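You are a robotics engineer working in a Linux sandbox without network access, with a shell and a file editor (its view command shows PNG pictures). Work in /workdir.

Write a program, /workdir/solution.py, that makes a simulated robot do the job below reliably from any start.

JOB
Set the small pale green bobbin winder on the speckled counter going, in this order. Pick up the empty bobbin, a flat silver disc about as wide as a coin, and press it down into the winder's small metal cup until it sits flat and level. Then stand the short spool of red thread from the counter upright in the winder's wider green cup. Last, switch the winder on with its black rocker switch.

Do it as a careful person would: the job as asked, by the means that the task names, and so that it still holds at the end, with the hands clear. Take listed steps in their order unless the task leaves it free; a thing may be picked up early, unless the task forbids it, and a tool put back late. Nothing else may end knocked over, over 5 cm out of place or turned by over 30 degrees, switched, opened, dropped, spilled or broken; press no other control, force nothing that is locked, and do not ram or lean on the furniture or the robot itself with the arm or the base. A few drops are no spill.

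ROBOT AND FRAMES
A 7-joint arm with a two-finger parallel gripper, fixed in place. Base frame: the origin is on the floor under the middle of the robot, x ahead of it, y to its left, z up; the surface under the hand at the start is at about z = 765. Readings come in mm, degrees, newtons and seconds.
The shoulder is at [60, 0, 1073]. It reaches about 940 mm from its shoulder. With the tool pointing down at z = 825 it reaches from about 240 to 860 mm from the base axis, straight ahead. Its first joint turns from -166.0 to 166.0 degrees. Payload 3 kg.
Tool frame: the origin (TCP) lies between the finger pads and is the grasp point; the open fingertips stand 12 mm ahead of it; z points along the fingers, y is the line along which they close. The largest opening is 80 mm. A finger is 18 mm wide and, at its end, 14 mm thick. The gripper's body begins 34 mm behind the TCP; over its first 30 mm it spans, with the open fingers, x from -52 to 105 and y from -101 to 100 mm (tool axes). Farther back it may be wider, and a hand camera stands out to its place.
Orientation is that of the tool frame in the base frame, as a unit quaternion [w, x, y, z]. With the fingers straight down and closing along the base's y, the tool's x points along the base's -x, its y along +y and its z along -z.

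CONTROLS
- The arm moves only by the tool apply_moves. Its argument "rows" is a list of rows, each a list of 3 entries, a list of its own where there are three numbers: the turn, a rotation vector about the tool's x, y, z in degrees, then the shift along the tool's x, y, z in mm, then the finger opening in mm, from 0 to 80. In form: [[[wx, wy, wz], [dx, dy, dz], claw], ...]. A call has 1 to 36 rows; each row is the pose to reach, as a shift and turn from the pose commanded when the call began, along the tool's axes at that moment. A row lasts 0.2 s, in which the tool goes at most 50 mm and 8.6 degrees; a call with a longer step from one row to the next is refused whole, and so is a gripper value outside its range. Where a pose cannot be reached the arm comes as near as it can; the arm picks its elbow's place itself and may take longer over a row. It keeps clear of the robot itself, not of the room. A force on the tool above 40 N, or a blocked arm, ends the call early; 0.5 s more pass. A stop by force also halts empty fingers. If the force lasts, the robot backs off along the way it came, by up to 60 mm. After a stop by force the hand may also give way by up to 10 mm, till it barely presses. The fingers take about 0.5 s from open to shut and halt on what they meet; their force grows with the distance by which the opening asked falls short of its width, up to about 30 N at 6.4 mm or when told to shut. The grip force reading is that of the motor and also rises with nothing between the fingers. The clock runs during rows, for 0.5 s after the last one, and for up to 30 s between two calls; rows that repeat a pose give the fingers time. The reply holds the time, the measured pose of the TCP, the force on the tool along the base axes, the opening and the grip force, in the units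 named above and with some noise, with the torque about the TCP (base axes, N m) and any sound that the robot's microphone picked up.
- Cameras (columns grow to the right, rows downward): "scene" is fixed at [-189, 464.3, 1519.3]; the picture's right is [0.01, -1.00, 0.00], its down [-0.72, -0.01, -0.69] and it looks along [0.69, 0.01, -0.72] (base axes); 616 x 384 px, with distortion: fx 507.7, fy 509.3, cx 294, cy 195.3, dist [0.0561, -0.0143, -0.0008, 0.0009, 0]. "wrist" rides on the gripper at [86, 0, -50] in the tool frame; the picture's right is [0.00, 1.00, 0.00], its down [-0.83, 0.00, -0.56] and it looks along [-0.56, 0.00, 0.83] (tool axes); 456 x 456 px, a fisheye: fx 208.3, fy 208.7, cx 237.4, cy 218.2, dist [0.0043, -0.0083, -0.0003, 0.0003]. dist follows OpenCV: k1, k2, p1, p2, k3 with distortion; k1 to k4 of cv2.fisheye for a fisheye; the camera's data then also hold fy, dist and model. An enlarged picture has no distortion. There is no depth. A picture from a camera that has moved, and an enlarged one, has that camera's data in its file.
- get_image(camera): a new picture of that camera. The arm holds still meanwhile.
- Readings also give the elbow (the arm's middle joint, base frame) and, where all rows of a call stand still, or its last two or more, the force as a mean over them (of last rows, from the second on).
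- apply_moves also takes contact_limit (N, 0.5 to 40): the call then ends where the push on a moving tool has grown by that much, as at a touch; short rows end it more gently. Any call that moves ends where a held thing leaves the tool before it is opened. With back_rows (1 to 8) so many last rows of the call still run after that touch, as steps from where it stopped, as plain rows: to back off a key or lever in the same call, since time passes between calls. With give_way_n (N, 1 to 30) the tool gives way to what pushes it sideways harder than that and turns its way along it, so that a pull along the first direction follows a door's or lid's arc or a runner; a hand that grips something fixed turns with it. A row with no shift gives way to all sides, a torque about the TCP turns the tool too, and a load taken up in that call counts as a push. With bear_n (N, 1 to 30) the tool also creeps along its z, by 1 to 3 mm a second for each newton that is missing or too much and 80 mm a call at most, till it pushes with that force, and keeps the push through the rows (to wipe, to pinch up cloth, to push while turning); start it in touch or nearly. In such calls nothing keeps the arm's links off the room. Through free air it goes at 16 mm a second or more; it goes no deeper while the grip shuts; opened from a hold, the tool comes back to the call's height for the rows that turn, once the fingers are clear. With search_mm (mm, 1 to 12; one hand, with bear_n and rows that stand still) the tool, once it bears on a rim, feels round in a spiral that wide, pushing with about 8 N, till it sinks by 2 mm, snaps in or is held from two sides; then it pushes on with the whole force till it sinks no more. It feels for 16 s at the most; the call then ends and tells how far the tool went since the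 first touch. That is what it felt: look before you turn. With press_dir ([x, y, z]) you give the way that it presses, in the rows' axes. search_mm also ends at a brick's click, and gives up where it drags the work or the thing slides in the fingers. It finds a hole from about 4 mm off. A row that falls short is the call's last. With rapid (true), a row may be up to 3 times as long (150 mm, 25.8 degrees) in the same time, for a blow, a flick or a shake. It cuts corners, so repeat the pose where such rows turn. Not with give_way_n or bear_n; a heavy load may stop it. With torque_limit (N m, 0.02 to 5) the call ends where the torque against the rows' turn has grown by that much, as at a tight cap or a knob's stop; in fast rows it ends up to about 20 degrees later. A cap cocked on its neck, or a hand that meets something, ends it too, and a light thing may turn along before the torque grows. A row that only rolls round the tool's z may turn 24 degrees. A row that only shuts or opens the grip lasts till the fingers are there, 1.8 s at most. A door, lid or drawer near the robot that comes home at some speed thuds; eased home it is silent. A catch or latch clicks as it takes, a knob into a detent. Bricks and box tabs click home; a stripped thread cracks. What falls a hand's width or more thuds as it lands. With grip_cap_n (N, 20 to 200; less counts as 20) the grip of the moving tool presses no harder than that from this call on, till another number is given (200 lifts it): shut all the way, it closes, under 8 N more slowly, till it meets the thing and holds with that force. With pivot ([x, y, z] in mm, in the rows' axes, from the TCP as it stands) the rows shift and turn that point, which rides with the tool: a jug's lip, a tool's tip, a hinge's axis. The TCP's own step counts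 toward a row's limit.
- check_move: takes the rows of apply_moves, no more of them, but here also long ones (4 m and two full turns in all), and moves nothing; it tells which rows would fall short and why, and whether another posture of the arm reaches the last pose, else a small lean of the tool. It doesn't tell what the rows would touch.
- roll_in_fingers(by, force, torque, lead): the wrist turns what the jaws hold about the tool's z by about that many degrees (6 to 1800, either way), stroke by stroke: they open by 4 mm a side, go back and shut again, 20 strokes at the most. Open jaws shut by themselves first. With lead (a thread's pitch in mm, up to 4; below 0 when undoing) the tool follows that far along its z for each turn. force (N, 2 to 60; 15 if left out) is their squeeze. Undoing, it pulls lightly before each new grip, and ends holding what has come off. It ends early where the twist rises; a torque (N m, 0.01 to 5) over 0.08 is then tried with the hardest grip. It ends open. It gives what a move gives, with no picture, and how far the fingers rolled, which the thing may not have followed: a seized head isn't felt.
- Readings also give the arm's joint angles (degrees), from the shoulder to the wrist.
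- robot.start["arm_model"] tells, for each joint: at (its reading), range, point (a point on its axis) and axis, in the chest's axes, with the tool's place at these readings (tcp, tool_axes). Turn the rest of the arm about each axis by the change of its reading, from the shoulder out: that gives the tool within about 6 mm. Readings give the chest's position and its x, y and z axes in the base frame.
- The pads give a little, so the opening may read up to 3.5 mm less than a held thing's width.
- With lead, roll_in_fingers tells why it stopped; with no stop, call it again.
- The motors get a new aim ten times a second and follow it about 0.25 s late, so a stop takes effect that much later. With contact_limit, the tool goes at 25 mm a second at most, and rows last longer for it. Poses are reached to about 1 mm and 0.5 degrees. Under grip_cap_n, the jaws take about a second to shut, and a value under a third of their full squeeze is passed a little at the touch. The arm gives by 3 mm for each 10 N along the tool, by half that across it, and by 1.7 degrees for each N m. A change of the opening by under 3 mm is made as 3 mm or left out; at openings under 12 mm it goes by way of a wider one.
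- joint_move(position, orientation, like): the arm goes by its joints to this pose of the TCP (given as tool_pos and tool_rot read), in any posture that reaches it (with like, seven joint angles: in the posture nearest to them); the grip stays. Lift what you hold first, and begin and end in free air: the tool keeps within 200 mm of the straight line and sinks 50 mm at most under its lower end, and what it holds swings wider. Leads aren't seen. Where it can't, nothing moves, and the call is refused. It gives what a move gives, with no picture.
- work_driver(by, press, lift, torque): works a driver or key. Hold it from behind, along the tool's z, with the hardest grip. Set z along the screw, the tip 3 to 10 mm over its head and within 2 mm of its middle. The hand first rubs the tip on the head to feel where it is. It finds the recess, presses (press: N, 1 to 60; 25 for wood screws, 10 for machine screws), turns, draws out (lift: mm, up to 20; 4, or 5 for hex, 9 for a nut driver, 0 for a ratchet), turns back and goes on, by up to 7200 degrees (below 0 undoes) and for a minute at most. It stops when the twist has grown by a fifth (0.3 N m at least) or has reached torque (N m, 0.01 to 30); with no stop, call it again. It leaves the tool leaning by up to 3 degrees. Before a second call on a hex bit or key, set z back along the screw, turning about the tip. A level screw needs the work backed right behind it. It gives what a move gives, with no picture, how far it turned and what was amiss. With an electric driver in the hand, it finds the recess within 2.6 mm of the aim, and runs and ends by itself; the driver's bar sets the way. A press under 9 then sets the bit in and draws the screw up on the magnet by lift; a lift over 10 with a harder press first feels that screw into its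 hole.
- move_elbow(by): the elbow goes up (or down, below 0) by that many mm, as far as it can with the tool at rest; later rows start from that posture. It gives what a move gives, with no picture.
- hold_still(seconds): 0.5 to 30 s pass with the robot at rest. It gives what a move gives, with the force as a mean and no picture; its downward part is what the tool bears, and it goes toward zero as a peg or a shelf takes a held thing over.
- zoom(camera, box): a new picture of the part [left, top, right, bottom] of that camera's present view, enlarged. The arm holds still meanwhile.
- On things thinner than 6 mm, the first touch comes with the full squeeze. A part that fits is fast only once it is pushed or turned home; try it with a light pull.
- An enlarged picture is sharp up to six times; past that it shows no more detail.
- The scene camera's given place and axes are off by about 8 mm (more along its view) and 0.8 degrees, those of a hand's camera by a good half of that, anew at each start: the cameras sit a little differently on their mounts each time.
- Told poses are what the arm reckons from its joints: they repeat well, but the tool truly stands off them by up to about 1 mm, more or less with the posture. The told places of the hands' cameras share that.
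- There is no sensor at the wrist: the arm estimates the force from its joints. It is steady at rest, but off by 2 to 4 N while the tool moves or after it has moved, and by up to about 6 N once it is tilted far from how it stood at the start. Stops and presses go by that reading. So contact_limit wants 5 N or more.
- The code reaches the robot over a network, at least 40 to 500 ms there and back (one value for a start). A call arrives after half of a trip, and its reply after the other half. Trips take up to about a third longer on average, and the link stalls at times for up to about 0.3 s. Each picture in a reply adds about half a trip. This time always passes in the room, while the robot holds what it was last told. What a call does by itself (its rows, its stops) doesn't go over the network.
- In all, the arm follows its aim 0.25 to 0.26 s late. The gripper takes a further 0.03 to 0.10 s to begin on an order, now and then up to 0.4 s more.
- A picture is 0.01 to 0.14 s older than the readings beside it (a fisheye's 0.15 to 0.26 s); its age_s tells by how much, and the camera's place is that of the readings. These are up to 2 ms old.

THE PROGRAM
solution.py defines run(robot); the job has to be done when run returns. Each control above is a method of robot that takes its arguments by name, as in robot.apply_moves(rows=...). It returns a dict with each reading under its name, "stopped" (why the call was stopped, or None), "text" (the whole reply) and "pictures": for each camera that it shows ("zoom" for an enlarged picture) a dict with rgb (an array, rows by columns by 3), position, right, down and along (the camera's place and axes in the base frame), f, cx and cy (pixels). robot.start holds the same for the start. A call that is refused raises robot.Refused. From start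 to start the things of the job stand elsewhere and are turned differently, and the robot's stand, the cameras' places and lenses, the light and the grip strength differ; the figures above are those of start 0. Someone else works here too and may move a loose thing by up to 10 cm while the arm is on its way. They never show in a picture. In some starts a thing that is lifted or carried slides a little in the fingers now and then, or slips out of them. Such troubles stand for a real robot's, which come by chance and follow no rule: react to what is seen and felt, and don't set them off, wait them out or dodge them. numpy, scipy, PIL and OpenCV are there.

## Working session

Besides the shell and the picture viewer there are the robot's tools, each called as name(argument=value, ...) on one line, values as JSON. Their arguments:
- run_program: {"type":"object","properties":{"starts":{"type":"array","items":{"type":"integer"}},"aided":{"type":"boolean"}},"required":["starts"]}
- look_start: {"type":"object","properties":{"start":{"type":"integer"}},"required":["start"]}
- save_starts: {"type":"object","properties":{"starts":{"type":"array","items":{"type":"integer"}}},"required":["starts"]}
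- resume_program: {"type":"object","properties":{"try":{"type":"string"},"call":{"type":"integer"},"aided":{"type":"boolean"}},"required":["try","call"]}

Start 0 reads:
time_s: 0.0
tool_pos: [421.1, 241.3, 1097.0]
tool_rot: [0.0, 0.0, 1.0, -0.001]
force: [0.0, 0.0, 0.0]
wrist_torque: [0.0, 0.0, 0.0]
gripper_width: 80.0
finger_force: 0.0
joint angles: [33.3, -20.8, 0.4, 136.8, 0.1, 64.1, 33.6]
elbow: [30.1, -19.0, 1398.1]
chest position: [0.0, 0.0, 1073.0]
chest axes: [[1.0, 0.0, 0.0], [0.0, 1.0, 0.0], [0.0, 0.0, 1.0]]
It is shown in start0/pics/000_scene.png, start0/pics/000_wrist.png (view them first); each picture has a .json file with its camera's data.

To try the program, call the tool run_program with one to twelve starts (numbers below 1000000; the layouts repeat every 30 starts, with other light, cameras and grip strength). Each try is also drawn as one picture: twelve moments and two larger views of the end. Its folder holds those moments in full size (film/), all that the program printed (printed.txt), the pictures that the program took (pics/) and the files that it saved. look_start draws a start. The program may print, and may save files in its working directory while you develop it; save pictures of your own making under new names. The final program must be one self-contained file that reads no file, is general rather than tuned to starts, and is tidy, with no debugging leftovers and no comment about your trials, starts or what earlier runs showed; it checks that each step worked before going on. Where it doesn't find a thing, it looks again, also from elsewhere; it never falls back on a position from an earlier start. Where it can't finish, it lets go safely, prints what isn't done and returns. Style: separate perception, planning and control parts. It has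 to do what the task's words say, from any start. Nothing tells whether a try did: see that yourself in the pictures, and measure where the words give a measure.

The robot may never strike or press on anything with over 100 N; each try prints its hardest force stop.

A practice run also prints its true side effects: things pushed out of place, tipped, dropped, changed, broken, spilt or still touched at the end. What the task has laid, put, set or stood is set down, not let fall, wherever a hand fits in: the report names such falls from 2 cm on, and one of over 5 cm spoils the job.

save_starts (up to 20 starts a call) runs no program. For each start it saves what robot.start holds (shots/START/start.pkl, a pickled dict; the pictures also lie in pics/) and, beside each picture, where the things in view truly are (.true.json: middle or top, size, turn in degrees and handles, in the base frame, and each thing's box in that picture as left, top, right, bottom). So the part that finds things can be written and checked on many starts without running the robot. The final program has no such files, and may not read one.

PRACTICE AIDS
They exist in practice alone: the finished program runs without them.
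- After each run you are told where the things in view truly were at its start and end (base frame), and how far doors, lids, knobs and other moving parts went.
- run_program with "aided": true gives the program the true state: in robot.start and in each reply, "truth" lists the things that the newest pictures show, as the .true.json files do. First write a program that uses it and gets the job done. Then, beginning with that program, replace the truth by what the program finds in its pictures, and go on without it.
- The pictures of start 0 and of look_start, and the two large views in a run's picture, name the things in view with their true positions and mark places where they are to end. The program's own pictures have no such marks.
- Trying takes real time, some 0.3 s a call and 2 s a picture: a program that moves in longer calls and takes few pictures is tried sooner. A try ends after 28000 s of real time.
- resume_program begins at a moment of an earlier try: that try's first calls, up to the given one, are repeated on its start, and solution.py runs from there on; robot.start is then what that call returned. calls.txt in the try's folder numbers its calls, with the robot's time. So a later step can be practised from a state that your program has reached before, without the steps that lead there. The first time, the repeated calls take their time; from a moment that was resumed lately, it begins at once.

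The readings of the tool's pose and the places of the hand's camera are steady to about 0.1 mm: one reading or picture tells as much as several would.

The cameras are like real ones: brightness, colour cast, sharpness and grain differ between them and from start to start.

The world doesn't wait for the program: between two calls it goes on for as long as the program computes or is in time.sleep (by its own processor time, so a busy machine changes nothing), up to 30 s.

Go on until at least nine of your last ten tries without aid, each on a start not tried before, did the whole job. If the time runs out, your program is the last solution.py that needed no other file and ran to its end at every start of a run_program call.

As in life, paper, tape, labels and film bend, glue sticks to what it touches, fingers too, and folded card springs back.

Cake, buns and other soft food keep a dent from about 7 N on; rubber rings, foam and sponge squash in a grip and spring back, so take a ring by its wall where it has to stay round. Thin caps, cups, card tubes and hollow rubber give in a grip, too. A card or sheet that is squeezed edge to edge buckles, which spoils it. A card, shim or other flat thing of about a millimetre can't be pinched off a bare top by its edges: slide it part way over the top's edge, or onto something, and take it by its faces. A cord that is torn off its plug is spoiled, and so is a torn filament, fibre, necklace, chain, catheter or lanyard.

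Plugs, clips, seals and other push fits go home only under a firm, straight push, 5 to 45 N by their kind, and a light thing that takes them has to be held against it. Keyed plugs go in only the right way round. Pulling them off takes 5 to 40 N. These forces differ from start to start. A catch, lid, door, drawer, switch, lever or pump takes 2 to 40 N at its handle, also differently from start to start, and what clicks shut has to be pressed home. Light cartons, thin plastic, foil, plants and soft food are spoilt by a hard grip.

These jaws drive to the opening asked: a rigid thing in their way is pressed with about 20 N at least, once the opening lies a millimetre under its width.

```bash
cd /workdir; ls -laR . | head -50; cat start0/pics/*.json; nproc; free -g; python3 -c "import cv2, numpy, scipy; print(cv2.__version__, numpy.__version__, scipy.__version__)"
```

```text
.:
total 16
drwxr-xr-x  4 agent agent 4096 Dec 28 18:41 .
drwxr-xr-x 22 root  root  4096 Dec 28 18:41 ..
drwxr-xr-x  2 agent agent 4096 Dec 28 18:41 pics
drwxr-xr-x  3 agent agent 4096 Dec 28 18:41 start0

./pics:
total 8
drwxr-xr-x 2 agent agent 4096 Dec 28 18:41 .
drwxr-xr-x 4 agent agent 4096 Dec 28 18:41 ..

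./start0:
total 12
drwxr-xr-x 3 agent agent 4096 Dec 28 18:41 .
drwxr-xr-x 4 agent agent 4096 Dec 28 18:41 ..
drwxr-xr-x 2 agent agent 4096 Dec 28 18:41 pics

./start0/pics:
total 712
drwxr-xr-x 2 agent agent   4096 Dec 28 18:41 .
drwxr-xr-x 3 agent agent   4096 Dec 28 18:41 ..
-rw-r--r-- 1 agent agent    276 Jan  1  1970 000_scene.json
-rw-r--r-- 1 agent agent 372419 Jan  1  1970 000_scene.png
-rw-r--r-- 1 agent agent    271 Jan  1  1970 000_wrist.json
-rw-r--r-- 1 agent agent 336404 Jan  1  1970 000_wrist.png
{"position": [-189.0, 464.3, 1519.3], "right": [0.0131, -0.9999, 0.0], "down": [-0.7214, -0.0094, -0.6924], "along": [0.6924, 0.0091, -0.7215], "f": 507.7, "cx": 294.0, "cy": 195.3, "fy": 509.3, "dist": [0.0561, -0.0143, -0.0008, 0.0009, 0], "model": "radial", "age_s": 0.018}{"position": [334.4, 241.6, 1147.6], "right": [-0.0011, 1.0, -0.0002], "down": [0.8276, 0.0011, 0.5613], "along": [0.5613, 0.0004, -0.8276], "f": 208.3, "cx": 237.4, "cy": 218.2, "fy": 208.7, "dist": [0.0043, -0.0083, -0.0003, 0.0003], "model": "fisheye", "age_s": 0.224}2
               total        used        free      shared  buff/cache   available
Mem:               3           0           3           0           0           3
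Swap:              0           0           0
4.12.0 2.3.5 1.16.1
```

View /workdir/start0/pics/000_scene.png

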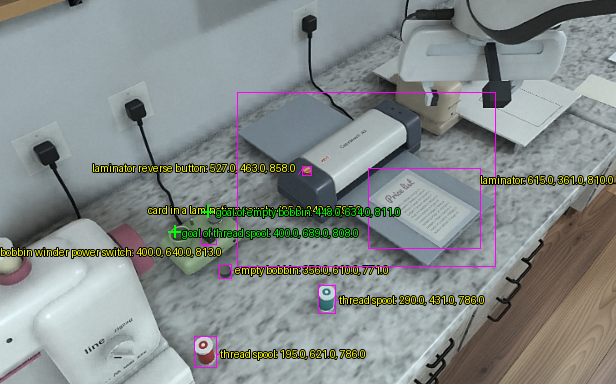

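View /workdir/start0/pics/000_wrist.png

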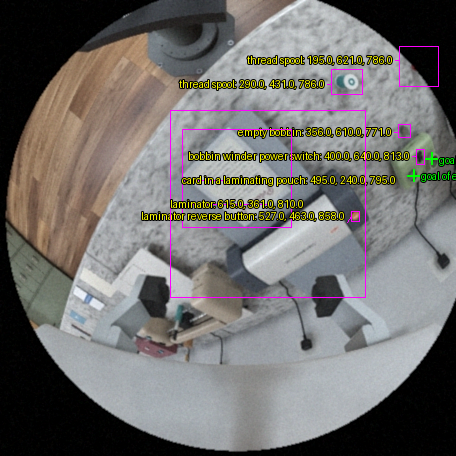

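save_starts(starts=[0,1,2,3,4,5,6,7,8,9,10,11,12,13,14,15,16,17,18,19])

```text
shots/0: start.pkl, pics/000_scene.true.json, pics/000_wrist.true.json
shots/1: start.pkl, pics/000_scene.true.json, pics/000_wrist.true.json
shots/2: start.pkl, pics/000_scene.true.json, pics/000_wrist.true.json
shots/3: start.pkl, pics/000_scene.true.json, pics/000_wrist.true.json
shots/4: start.pkl, pics/000_scene.true.json, pics/000_wrist.true.json
shots/5: start.pkl, pics/000_scene.true.json, pics/000_wrist.true.json
shots/6: start.pkl, pics/000_scene.true.json, pics/000_wrist.true.json
shots/7: start.pkl, pics/000_scene.true.json, pics/000_wrist.true.json
shots/8: start.pkl, pics/000_scene.true.json, pics/000_wrist.true.json
shots/9: start.pkl, pics/000_scene.true.json, pics/000_wrist.true.json
shots/10: start.pkl, pics/000_scene.true.json, pics/000_wrist.true.json
shots/11: start.pkl, pics/000_scene.true.json, pics/000_wrist.true.json
shots/12: start.pkl, pics/000_scene.true.json, pics/000_wrist.true.json
shots/13: start.pkl, pics/000_scene.true.json, pics/000_wrist.true.json
shots/14: start.pkl, pics/000_scene.true.json, pics/000_wrist.true.json
shots/15: start.pkl, pics/000_scene.true.json, pics/000_wrist.true.json
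shots/16: start.pkl, pics/000_scene.true.json, pics/000_wrist.true.json
shots/17: start.pkl, pics/000_scene.true.json, pics/000_wrist.true.json
shots/18: start.pkl, pics/000_scene.true.json, pics/000_wrist.true.json
shots/19: start.pkl, pics/000_scene.true.json, pics/000_wrist.true.json
```

```bash
cd /workdir; ls -R shots | head -30; ls pics | head
```

```text
shots:
0
1
10
11
12
13
14
15
16
17
18
19
2
3
4
5
6
7
8
9

shots/0:
pics
start.pkl

shots/0/pics:
000_scene.json
000_scene.png
000_scene.true.json
```

save_starts(starts=[20,21,22,23,24,25,26,27,28,29])

```text
shots/20: start.pkl, pics/000_scene.true.json, pics/000_wrist.true.json
shots/21: start.pkl, pics/000_scene.true.json, pics/000_wrist.true.json
shots/22: start.pkl, pics/000_scene.true.json, pics/000_wrist.true.json
shots/23: start.pkl, pics/000_scene.true.json, pics/000_wrist.true.json
shots/24: start.pkl, pics/000_scene.true.json, pics/000_wrist.true.json
shots/25: start.pkl, pics/000_scene.true.json, pics/000_wrist.true.json
shots/26: start.pkl, pics/000_scene.true.json, pics/000_wrist.true.json
shots/27: start.pkl, pics/000_scene.true.json, pics/000_wrist.true.json
shots/28: start.pkl, pics/000_scene.true.json, pics/000_wrist.true.json
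shots/29: start.pkl, pics/000_scene.true.json, pics/000_wrist.true.json
```

```bash
cd /workdir; cat shots/0/pics/000_scene.true.json; echo; cat shots/0/pics/000_wrist.true.json; echo; python3 -c "
import pickle
s=pickle.load(open('shots/0/start.pkl','rb'))
for k,v in s.items():
    if k=='pictures':
        for c,p in v.items():
            print(c,{a:(b if a!='rgb' else b.shape) for a,b in p.items()})
    else: print(k,v)
"
```

```text
{"time_s": 0.0, "things": [{"name": "empty bobbin", "centre": [356.0, 610.0, 771.0], "size": [21.0, 21.0, 12.0], "yaw": -159.0, "tilt": 0, "foot_top_z": [765.0, 776.0], "box": [219, 264, 231, 278]}, {"name": "bobbin winder bobbin seat", "top": [448.0, 634.0, 811.0], "size": [24.0, 24.0], "yaw": -45.0}, {"name": "thread spool", "centre": [195.0, 621.0, 786.0], "size": [28.0, 28.0, 42.0], "yaw": -74.0, "tilt": 0, "foot_top_z": [765.0, 807.0], "box": [194, 336, 216, 367]}, {"name": "bobbin winder spool holder", "top": [400.0, 689.0, 808.0], "size": [31.0, 31.0], "yaw": -45.0}, {"name": "bobbin winder power switch", "centre": [400.0, 640.0, 813.0], "handles": [[393.0, 633.0, 818.0]], "moves": "turns", "axis": [0.71, -0.71, 0.0], "pivot": [400.0, 640.0, 811.0], "now": -7.0, "shut_open": [-7.0, 7.0], "box": [201, 231, 216, 244]}, {"name": "card in a laminating pouch", "centre": [495.0, 240.0, 795.0], "size": [125.0, 170.0, 1.0], "yaw": -45.0, "tilt": 0, "foot_top_z": [795.0, 796.0], "box": [368, 168, 480, 248]}, {"name": "laminator reverse button", "centre": [527.0, 463.0, 858.0], "handles": [[527.0, 463.0, 861.0]], "moves": "slides", "axis": [0.0, 0.0, -1.0], "now": -0.0, "shut_open": [0.0, 3.0], "box": [302, 166, 311, 175]}, {"name": "laminator", "centre": [615.0, 361.0, 810.0], "size": [320.0, 520.0, 90.0], "yaw": -45.0, "tilt": 0, "foot_top_z":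 [765.0, 855.0], "box": [237, 92, 495, 266]}, {"name": "thread spool", "centre": [290.0, 431.0, 786.0], "size": [28.0, 28.0, 42.0], "yaw": 45.0, "tilt": 0, "foot_top_z": [765.0, 807.0], "box": [318, 285, 335, 313]}]}
{"time_s": 0.0, "things": [{"name": "empty bobbin", "centre": [356.0, 610.0, 771.0], "size": [21.0, 21.0, 12.0], "yaw": -159.0, "tilt": 0, "foot_top_z": [765.0, 776.0], "box": [398, 124, 410, 137]}, {"name": "bobbin winder bobbin seat", "top": [448.0, 634.0, 811.0], "size": [24.0, 24.0], "yaw": -45.0}, {"name": "thread spool", "centre": [195.0, 621.0, 786.0], "size": [28.0, 28.0, 42.0], "yaw": -74.0, "tilt": 0, "foot_top_z": [765.0, 807.0], "box": [399, 46, 438, 86]}, {"name": "bobbin winder spool holder", "top": [400.0, 689.0, 808.0], "size": [31.0, 31.0], "yaw": -45.0}, {"name": "bobbin winder power switch", "centre": [400.0, 640.0, 813.0], "handles": [[393.0, 633.0, 818.0]], "moves": "turns", "axis": [0.71, -0.71, 0.0], "pivot": [400.0, 640.0, 811.0], "now": -7.0, "shut_open": [-7.0, 7.0], "box": [416, 149, 424, 164]}, {"name": "card in a laminating pouch", "centre": [495.0, 240.0, 795.0], "size": [125.0, 170.0, 1.0], "yaw": -45.0, "tilt": 0, "foot_top_z": [795.0, 796.0], "box": [182, 129, 291, 227]}, {"name": "laminator reverse button", "centre": [527.0, 463.0, 858.0], "handles": [[527.0, 463.0, 861.0]], "moves": "slides", "axis": [0.0, 0.0, -1.0], "now": -0.0, "shut_open": [0.0, 3.0], "box": [351, 211, 359, 221]}, {"name": "laminator", "centre": [615.0, 361.0, 810.0], "size": [320.0, 520.0, 90.0], "yaw": -45.0, "tilt": 0, "foot_top_z": [765.0, 855.0], "box": [170, 110, 365, 297]}, {"name": "thread spool", "centre": [290.0, 431.0, 786.0], "size": [28.0, 28.0, 42.0], "yaw": 45.0, "tilt": 0, "foot_top_z": [765.0, 807.0], "box": [331, 69, 362, 94]}]}
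stopped None
text time_s: 0.0
tool_pos: [421.1, 241.3, 1097.0]
tool_rot: [0.0, 0.0, 1.0, -0.001]
force: [0.0, 0.0, 0.0]
wrist_torque: [0.0, 0.0, 0.0]
gripper_width: 80.0
finger_force: 0.0
joint angles: [33.3, -20.8, 0.4, 136.8, 0.1, 64.1, 33.6]
elbow: [30.1, -19.0, 1398.1]
chest position: [0.0, 0.0, 1073.0]
chest axes: [[1.0, 0.0, 0.0], [0.0, 1.0, 0.0], [0.0, 0.0, 1.0]]
time_s 0.0
tool_pos [421.1, 241.3, 1097.0]
tool_rot [0.0, 0.0, 1.0, -0.001]
force [0.0, 0.0, 0.0]
wrist_torque [0.0, 0.0, 0.0]
gripper_width 80.0
finger_force 0.0
joint angles [33.3, -20.8, 0.4, 136.8, 0.1, 64.1, 33.6]
elbow [30.1, -19.0, 1398.1]
chest position [0.0, 0.0, 1073.0]
chest axes [[1.0, 0.0, 0.0], [0.0, 1.0, 0.0], [0.0, 0.0, 1.0]]
scene {'position': array([-189. ,  464.3, 1519.3]), 'right': array([ 0.0131, -0.9999,  0.    ]), 'down': array([-0.7214, -0.0094, -0.6924]), 'along': array([ 0.6924,  0.0091, -0.7215]), 'f': 507.7, 'cx': 294.0, 'cy': 195.3, 'fy': 509.3, 'dist': array([ 0.0561, -0.0143, -0.0008,  0.0009,  0.    ]), 'model': 'radial', 'age_s': 0.018, 'rgb': (384, 616, 3)}
wrist {'position': array([ 334.4,  241.6, 1147.6]), 'right': array([-1.1e-03,  1.0e+00, -2.0e-04]), 'down': array([0.8276, 0.0011, 0.5613]), 'along': array([ 5.613e-01,  4.000e-04, -8.276e-01]), 'f': 208.3, 'cx': 237.4, 'cy': 218.2, 'fy': 208.7, 'dist': array([ 0.0043, -0.0083, -0.0003,  0.0003]), 'model': 'fisheye', 'age_s': 0.224, 'rgb': (456, 456, 3)}
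arm_model {'at': [33.34, -20.84, 0.38, 136.76, 0.07, 64.07, 33.65], 'range': [[-164.0, 164.0], [-99.0, 99.0], [-164.0, 164.0], [6.0, 174.0], [-164.0, 164.0], [-33.0, 179.0], [-209.0, 119.0]], 'point': [[60.0, 0.0, 0.0], [60.0, 0.0, 0.0], [-33.9, -61.8, 295.3], [30.2, -18.9, 324.7], [347.7, 192.5, 231.0], [347.7, 192.5, 231.0], [421.0, 241.2, 124.0]], 'axis': [[0.0, 0.0, 1.0], [-0.5497, 0.8354, 0.0], [-0.2972, -0.1955, 0.9346], [-0.5549, 0.8319, -0.0024], [0.7488, 0.4982, -0.4372], [-0.5544, 0.8323, -0.0012], [0.0007, -0.0009, -1.0]], 'slides': [False, False, False, False, False, False, False], 'tcp': [421.0, 241.1, 24.0], 'tool_axes': [[-1.0, -0.0003, -0.0007], [-0.0004, 1.0, -0.0009], [0.0007, -0.0009, -1.0]]}
```

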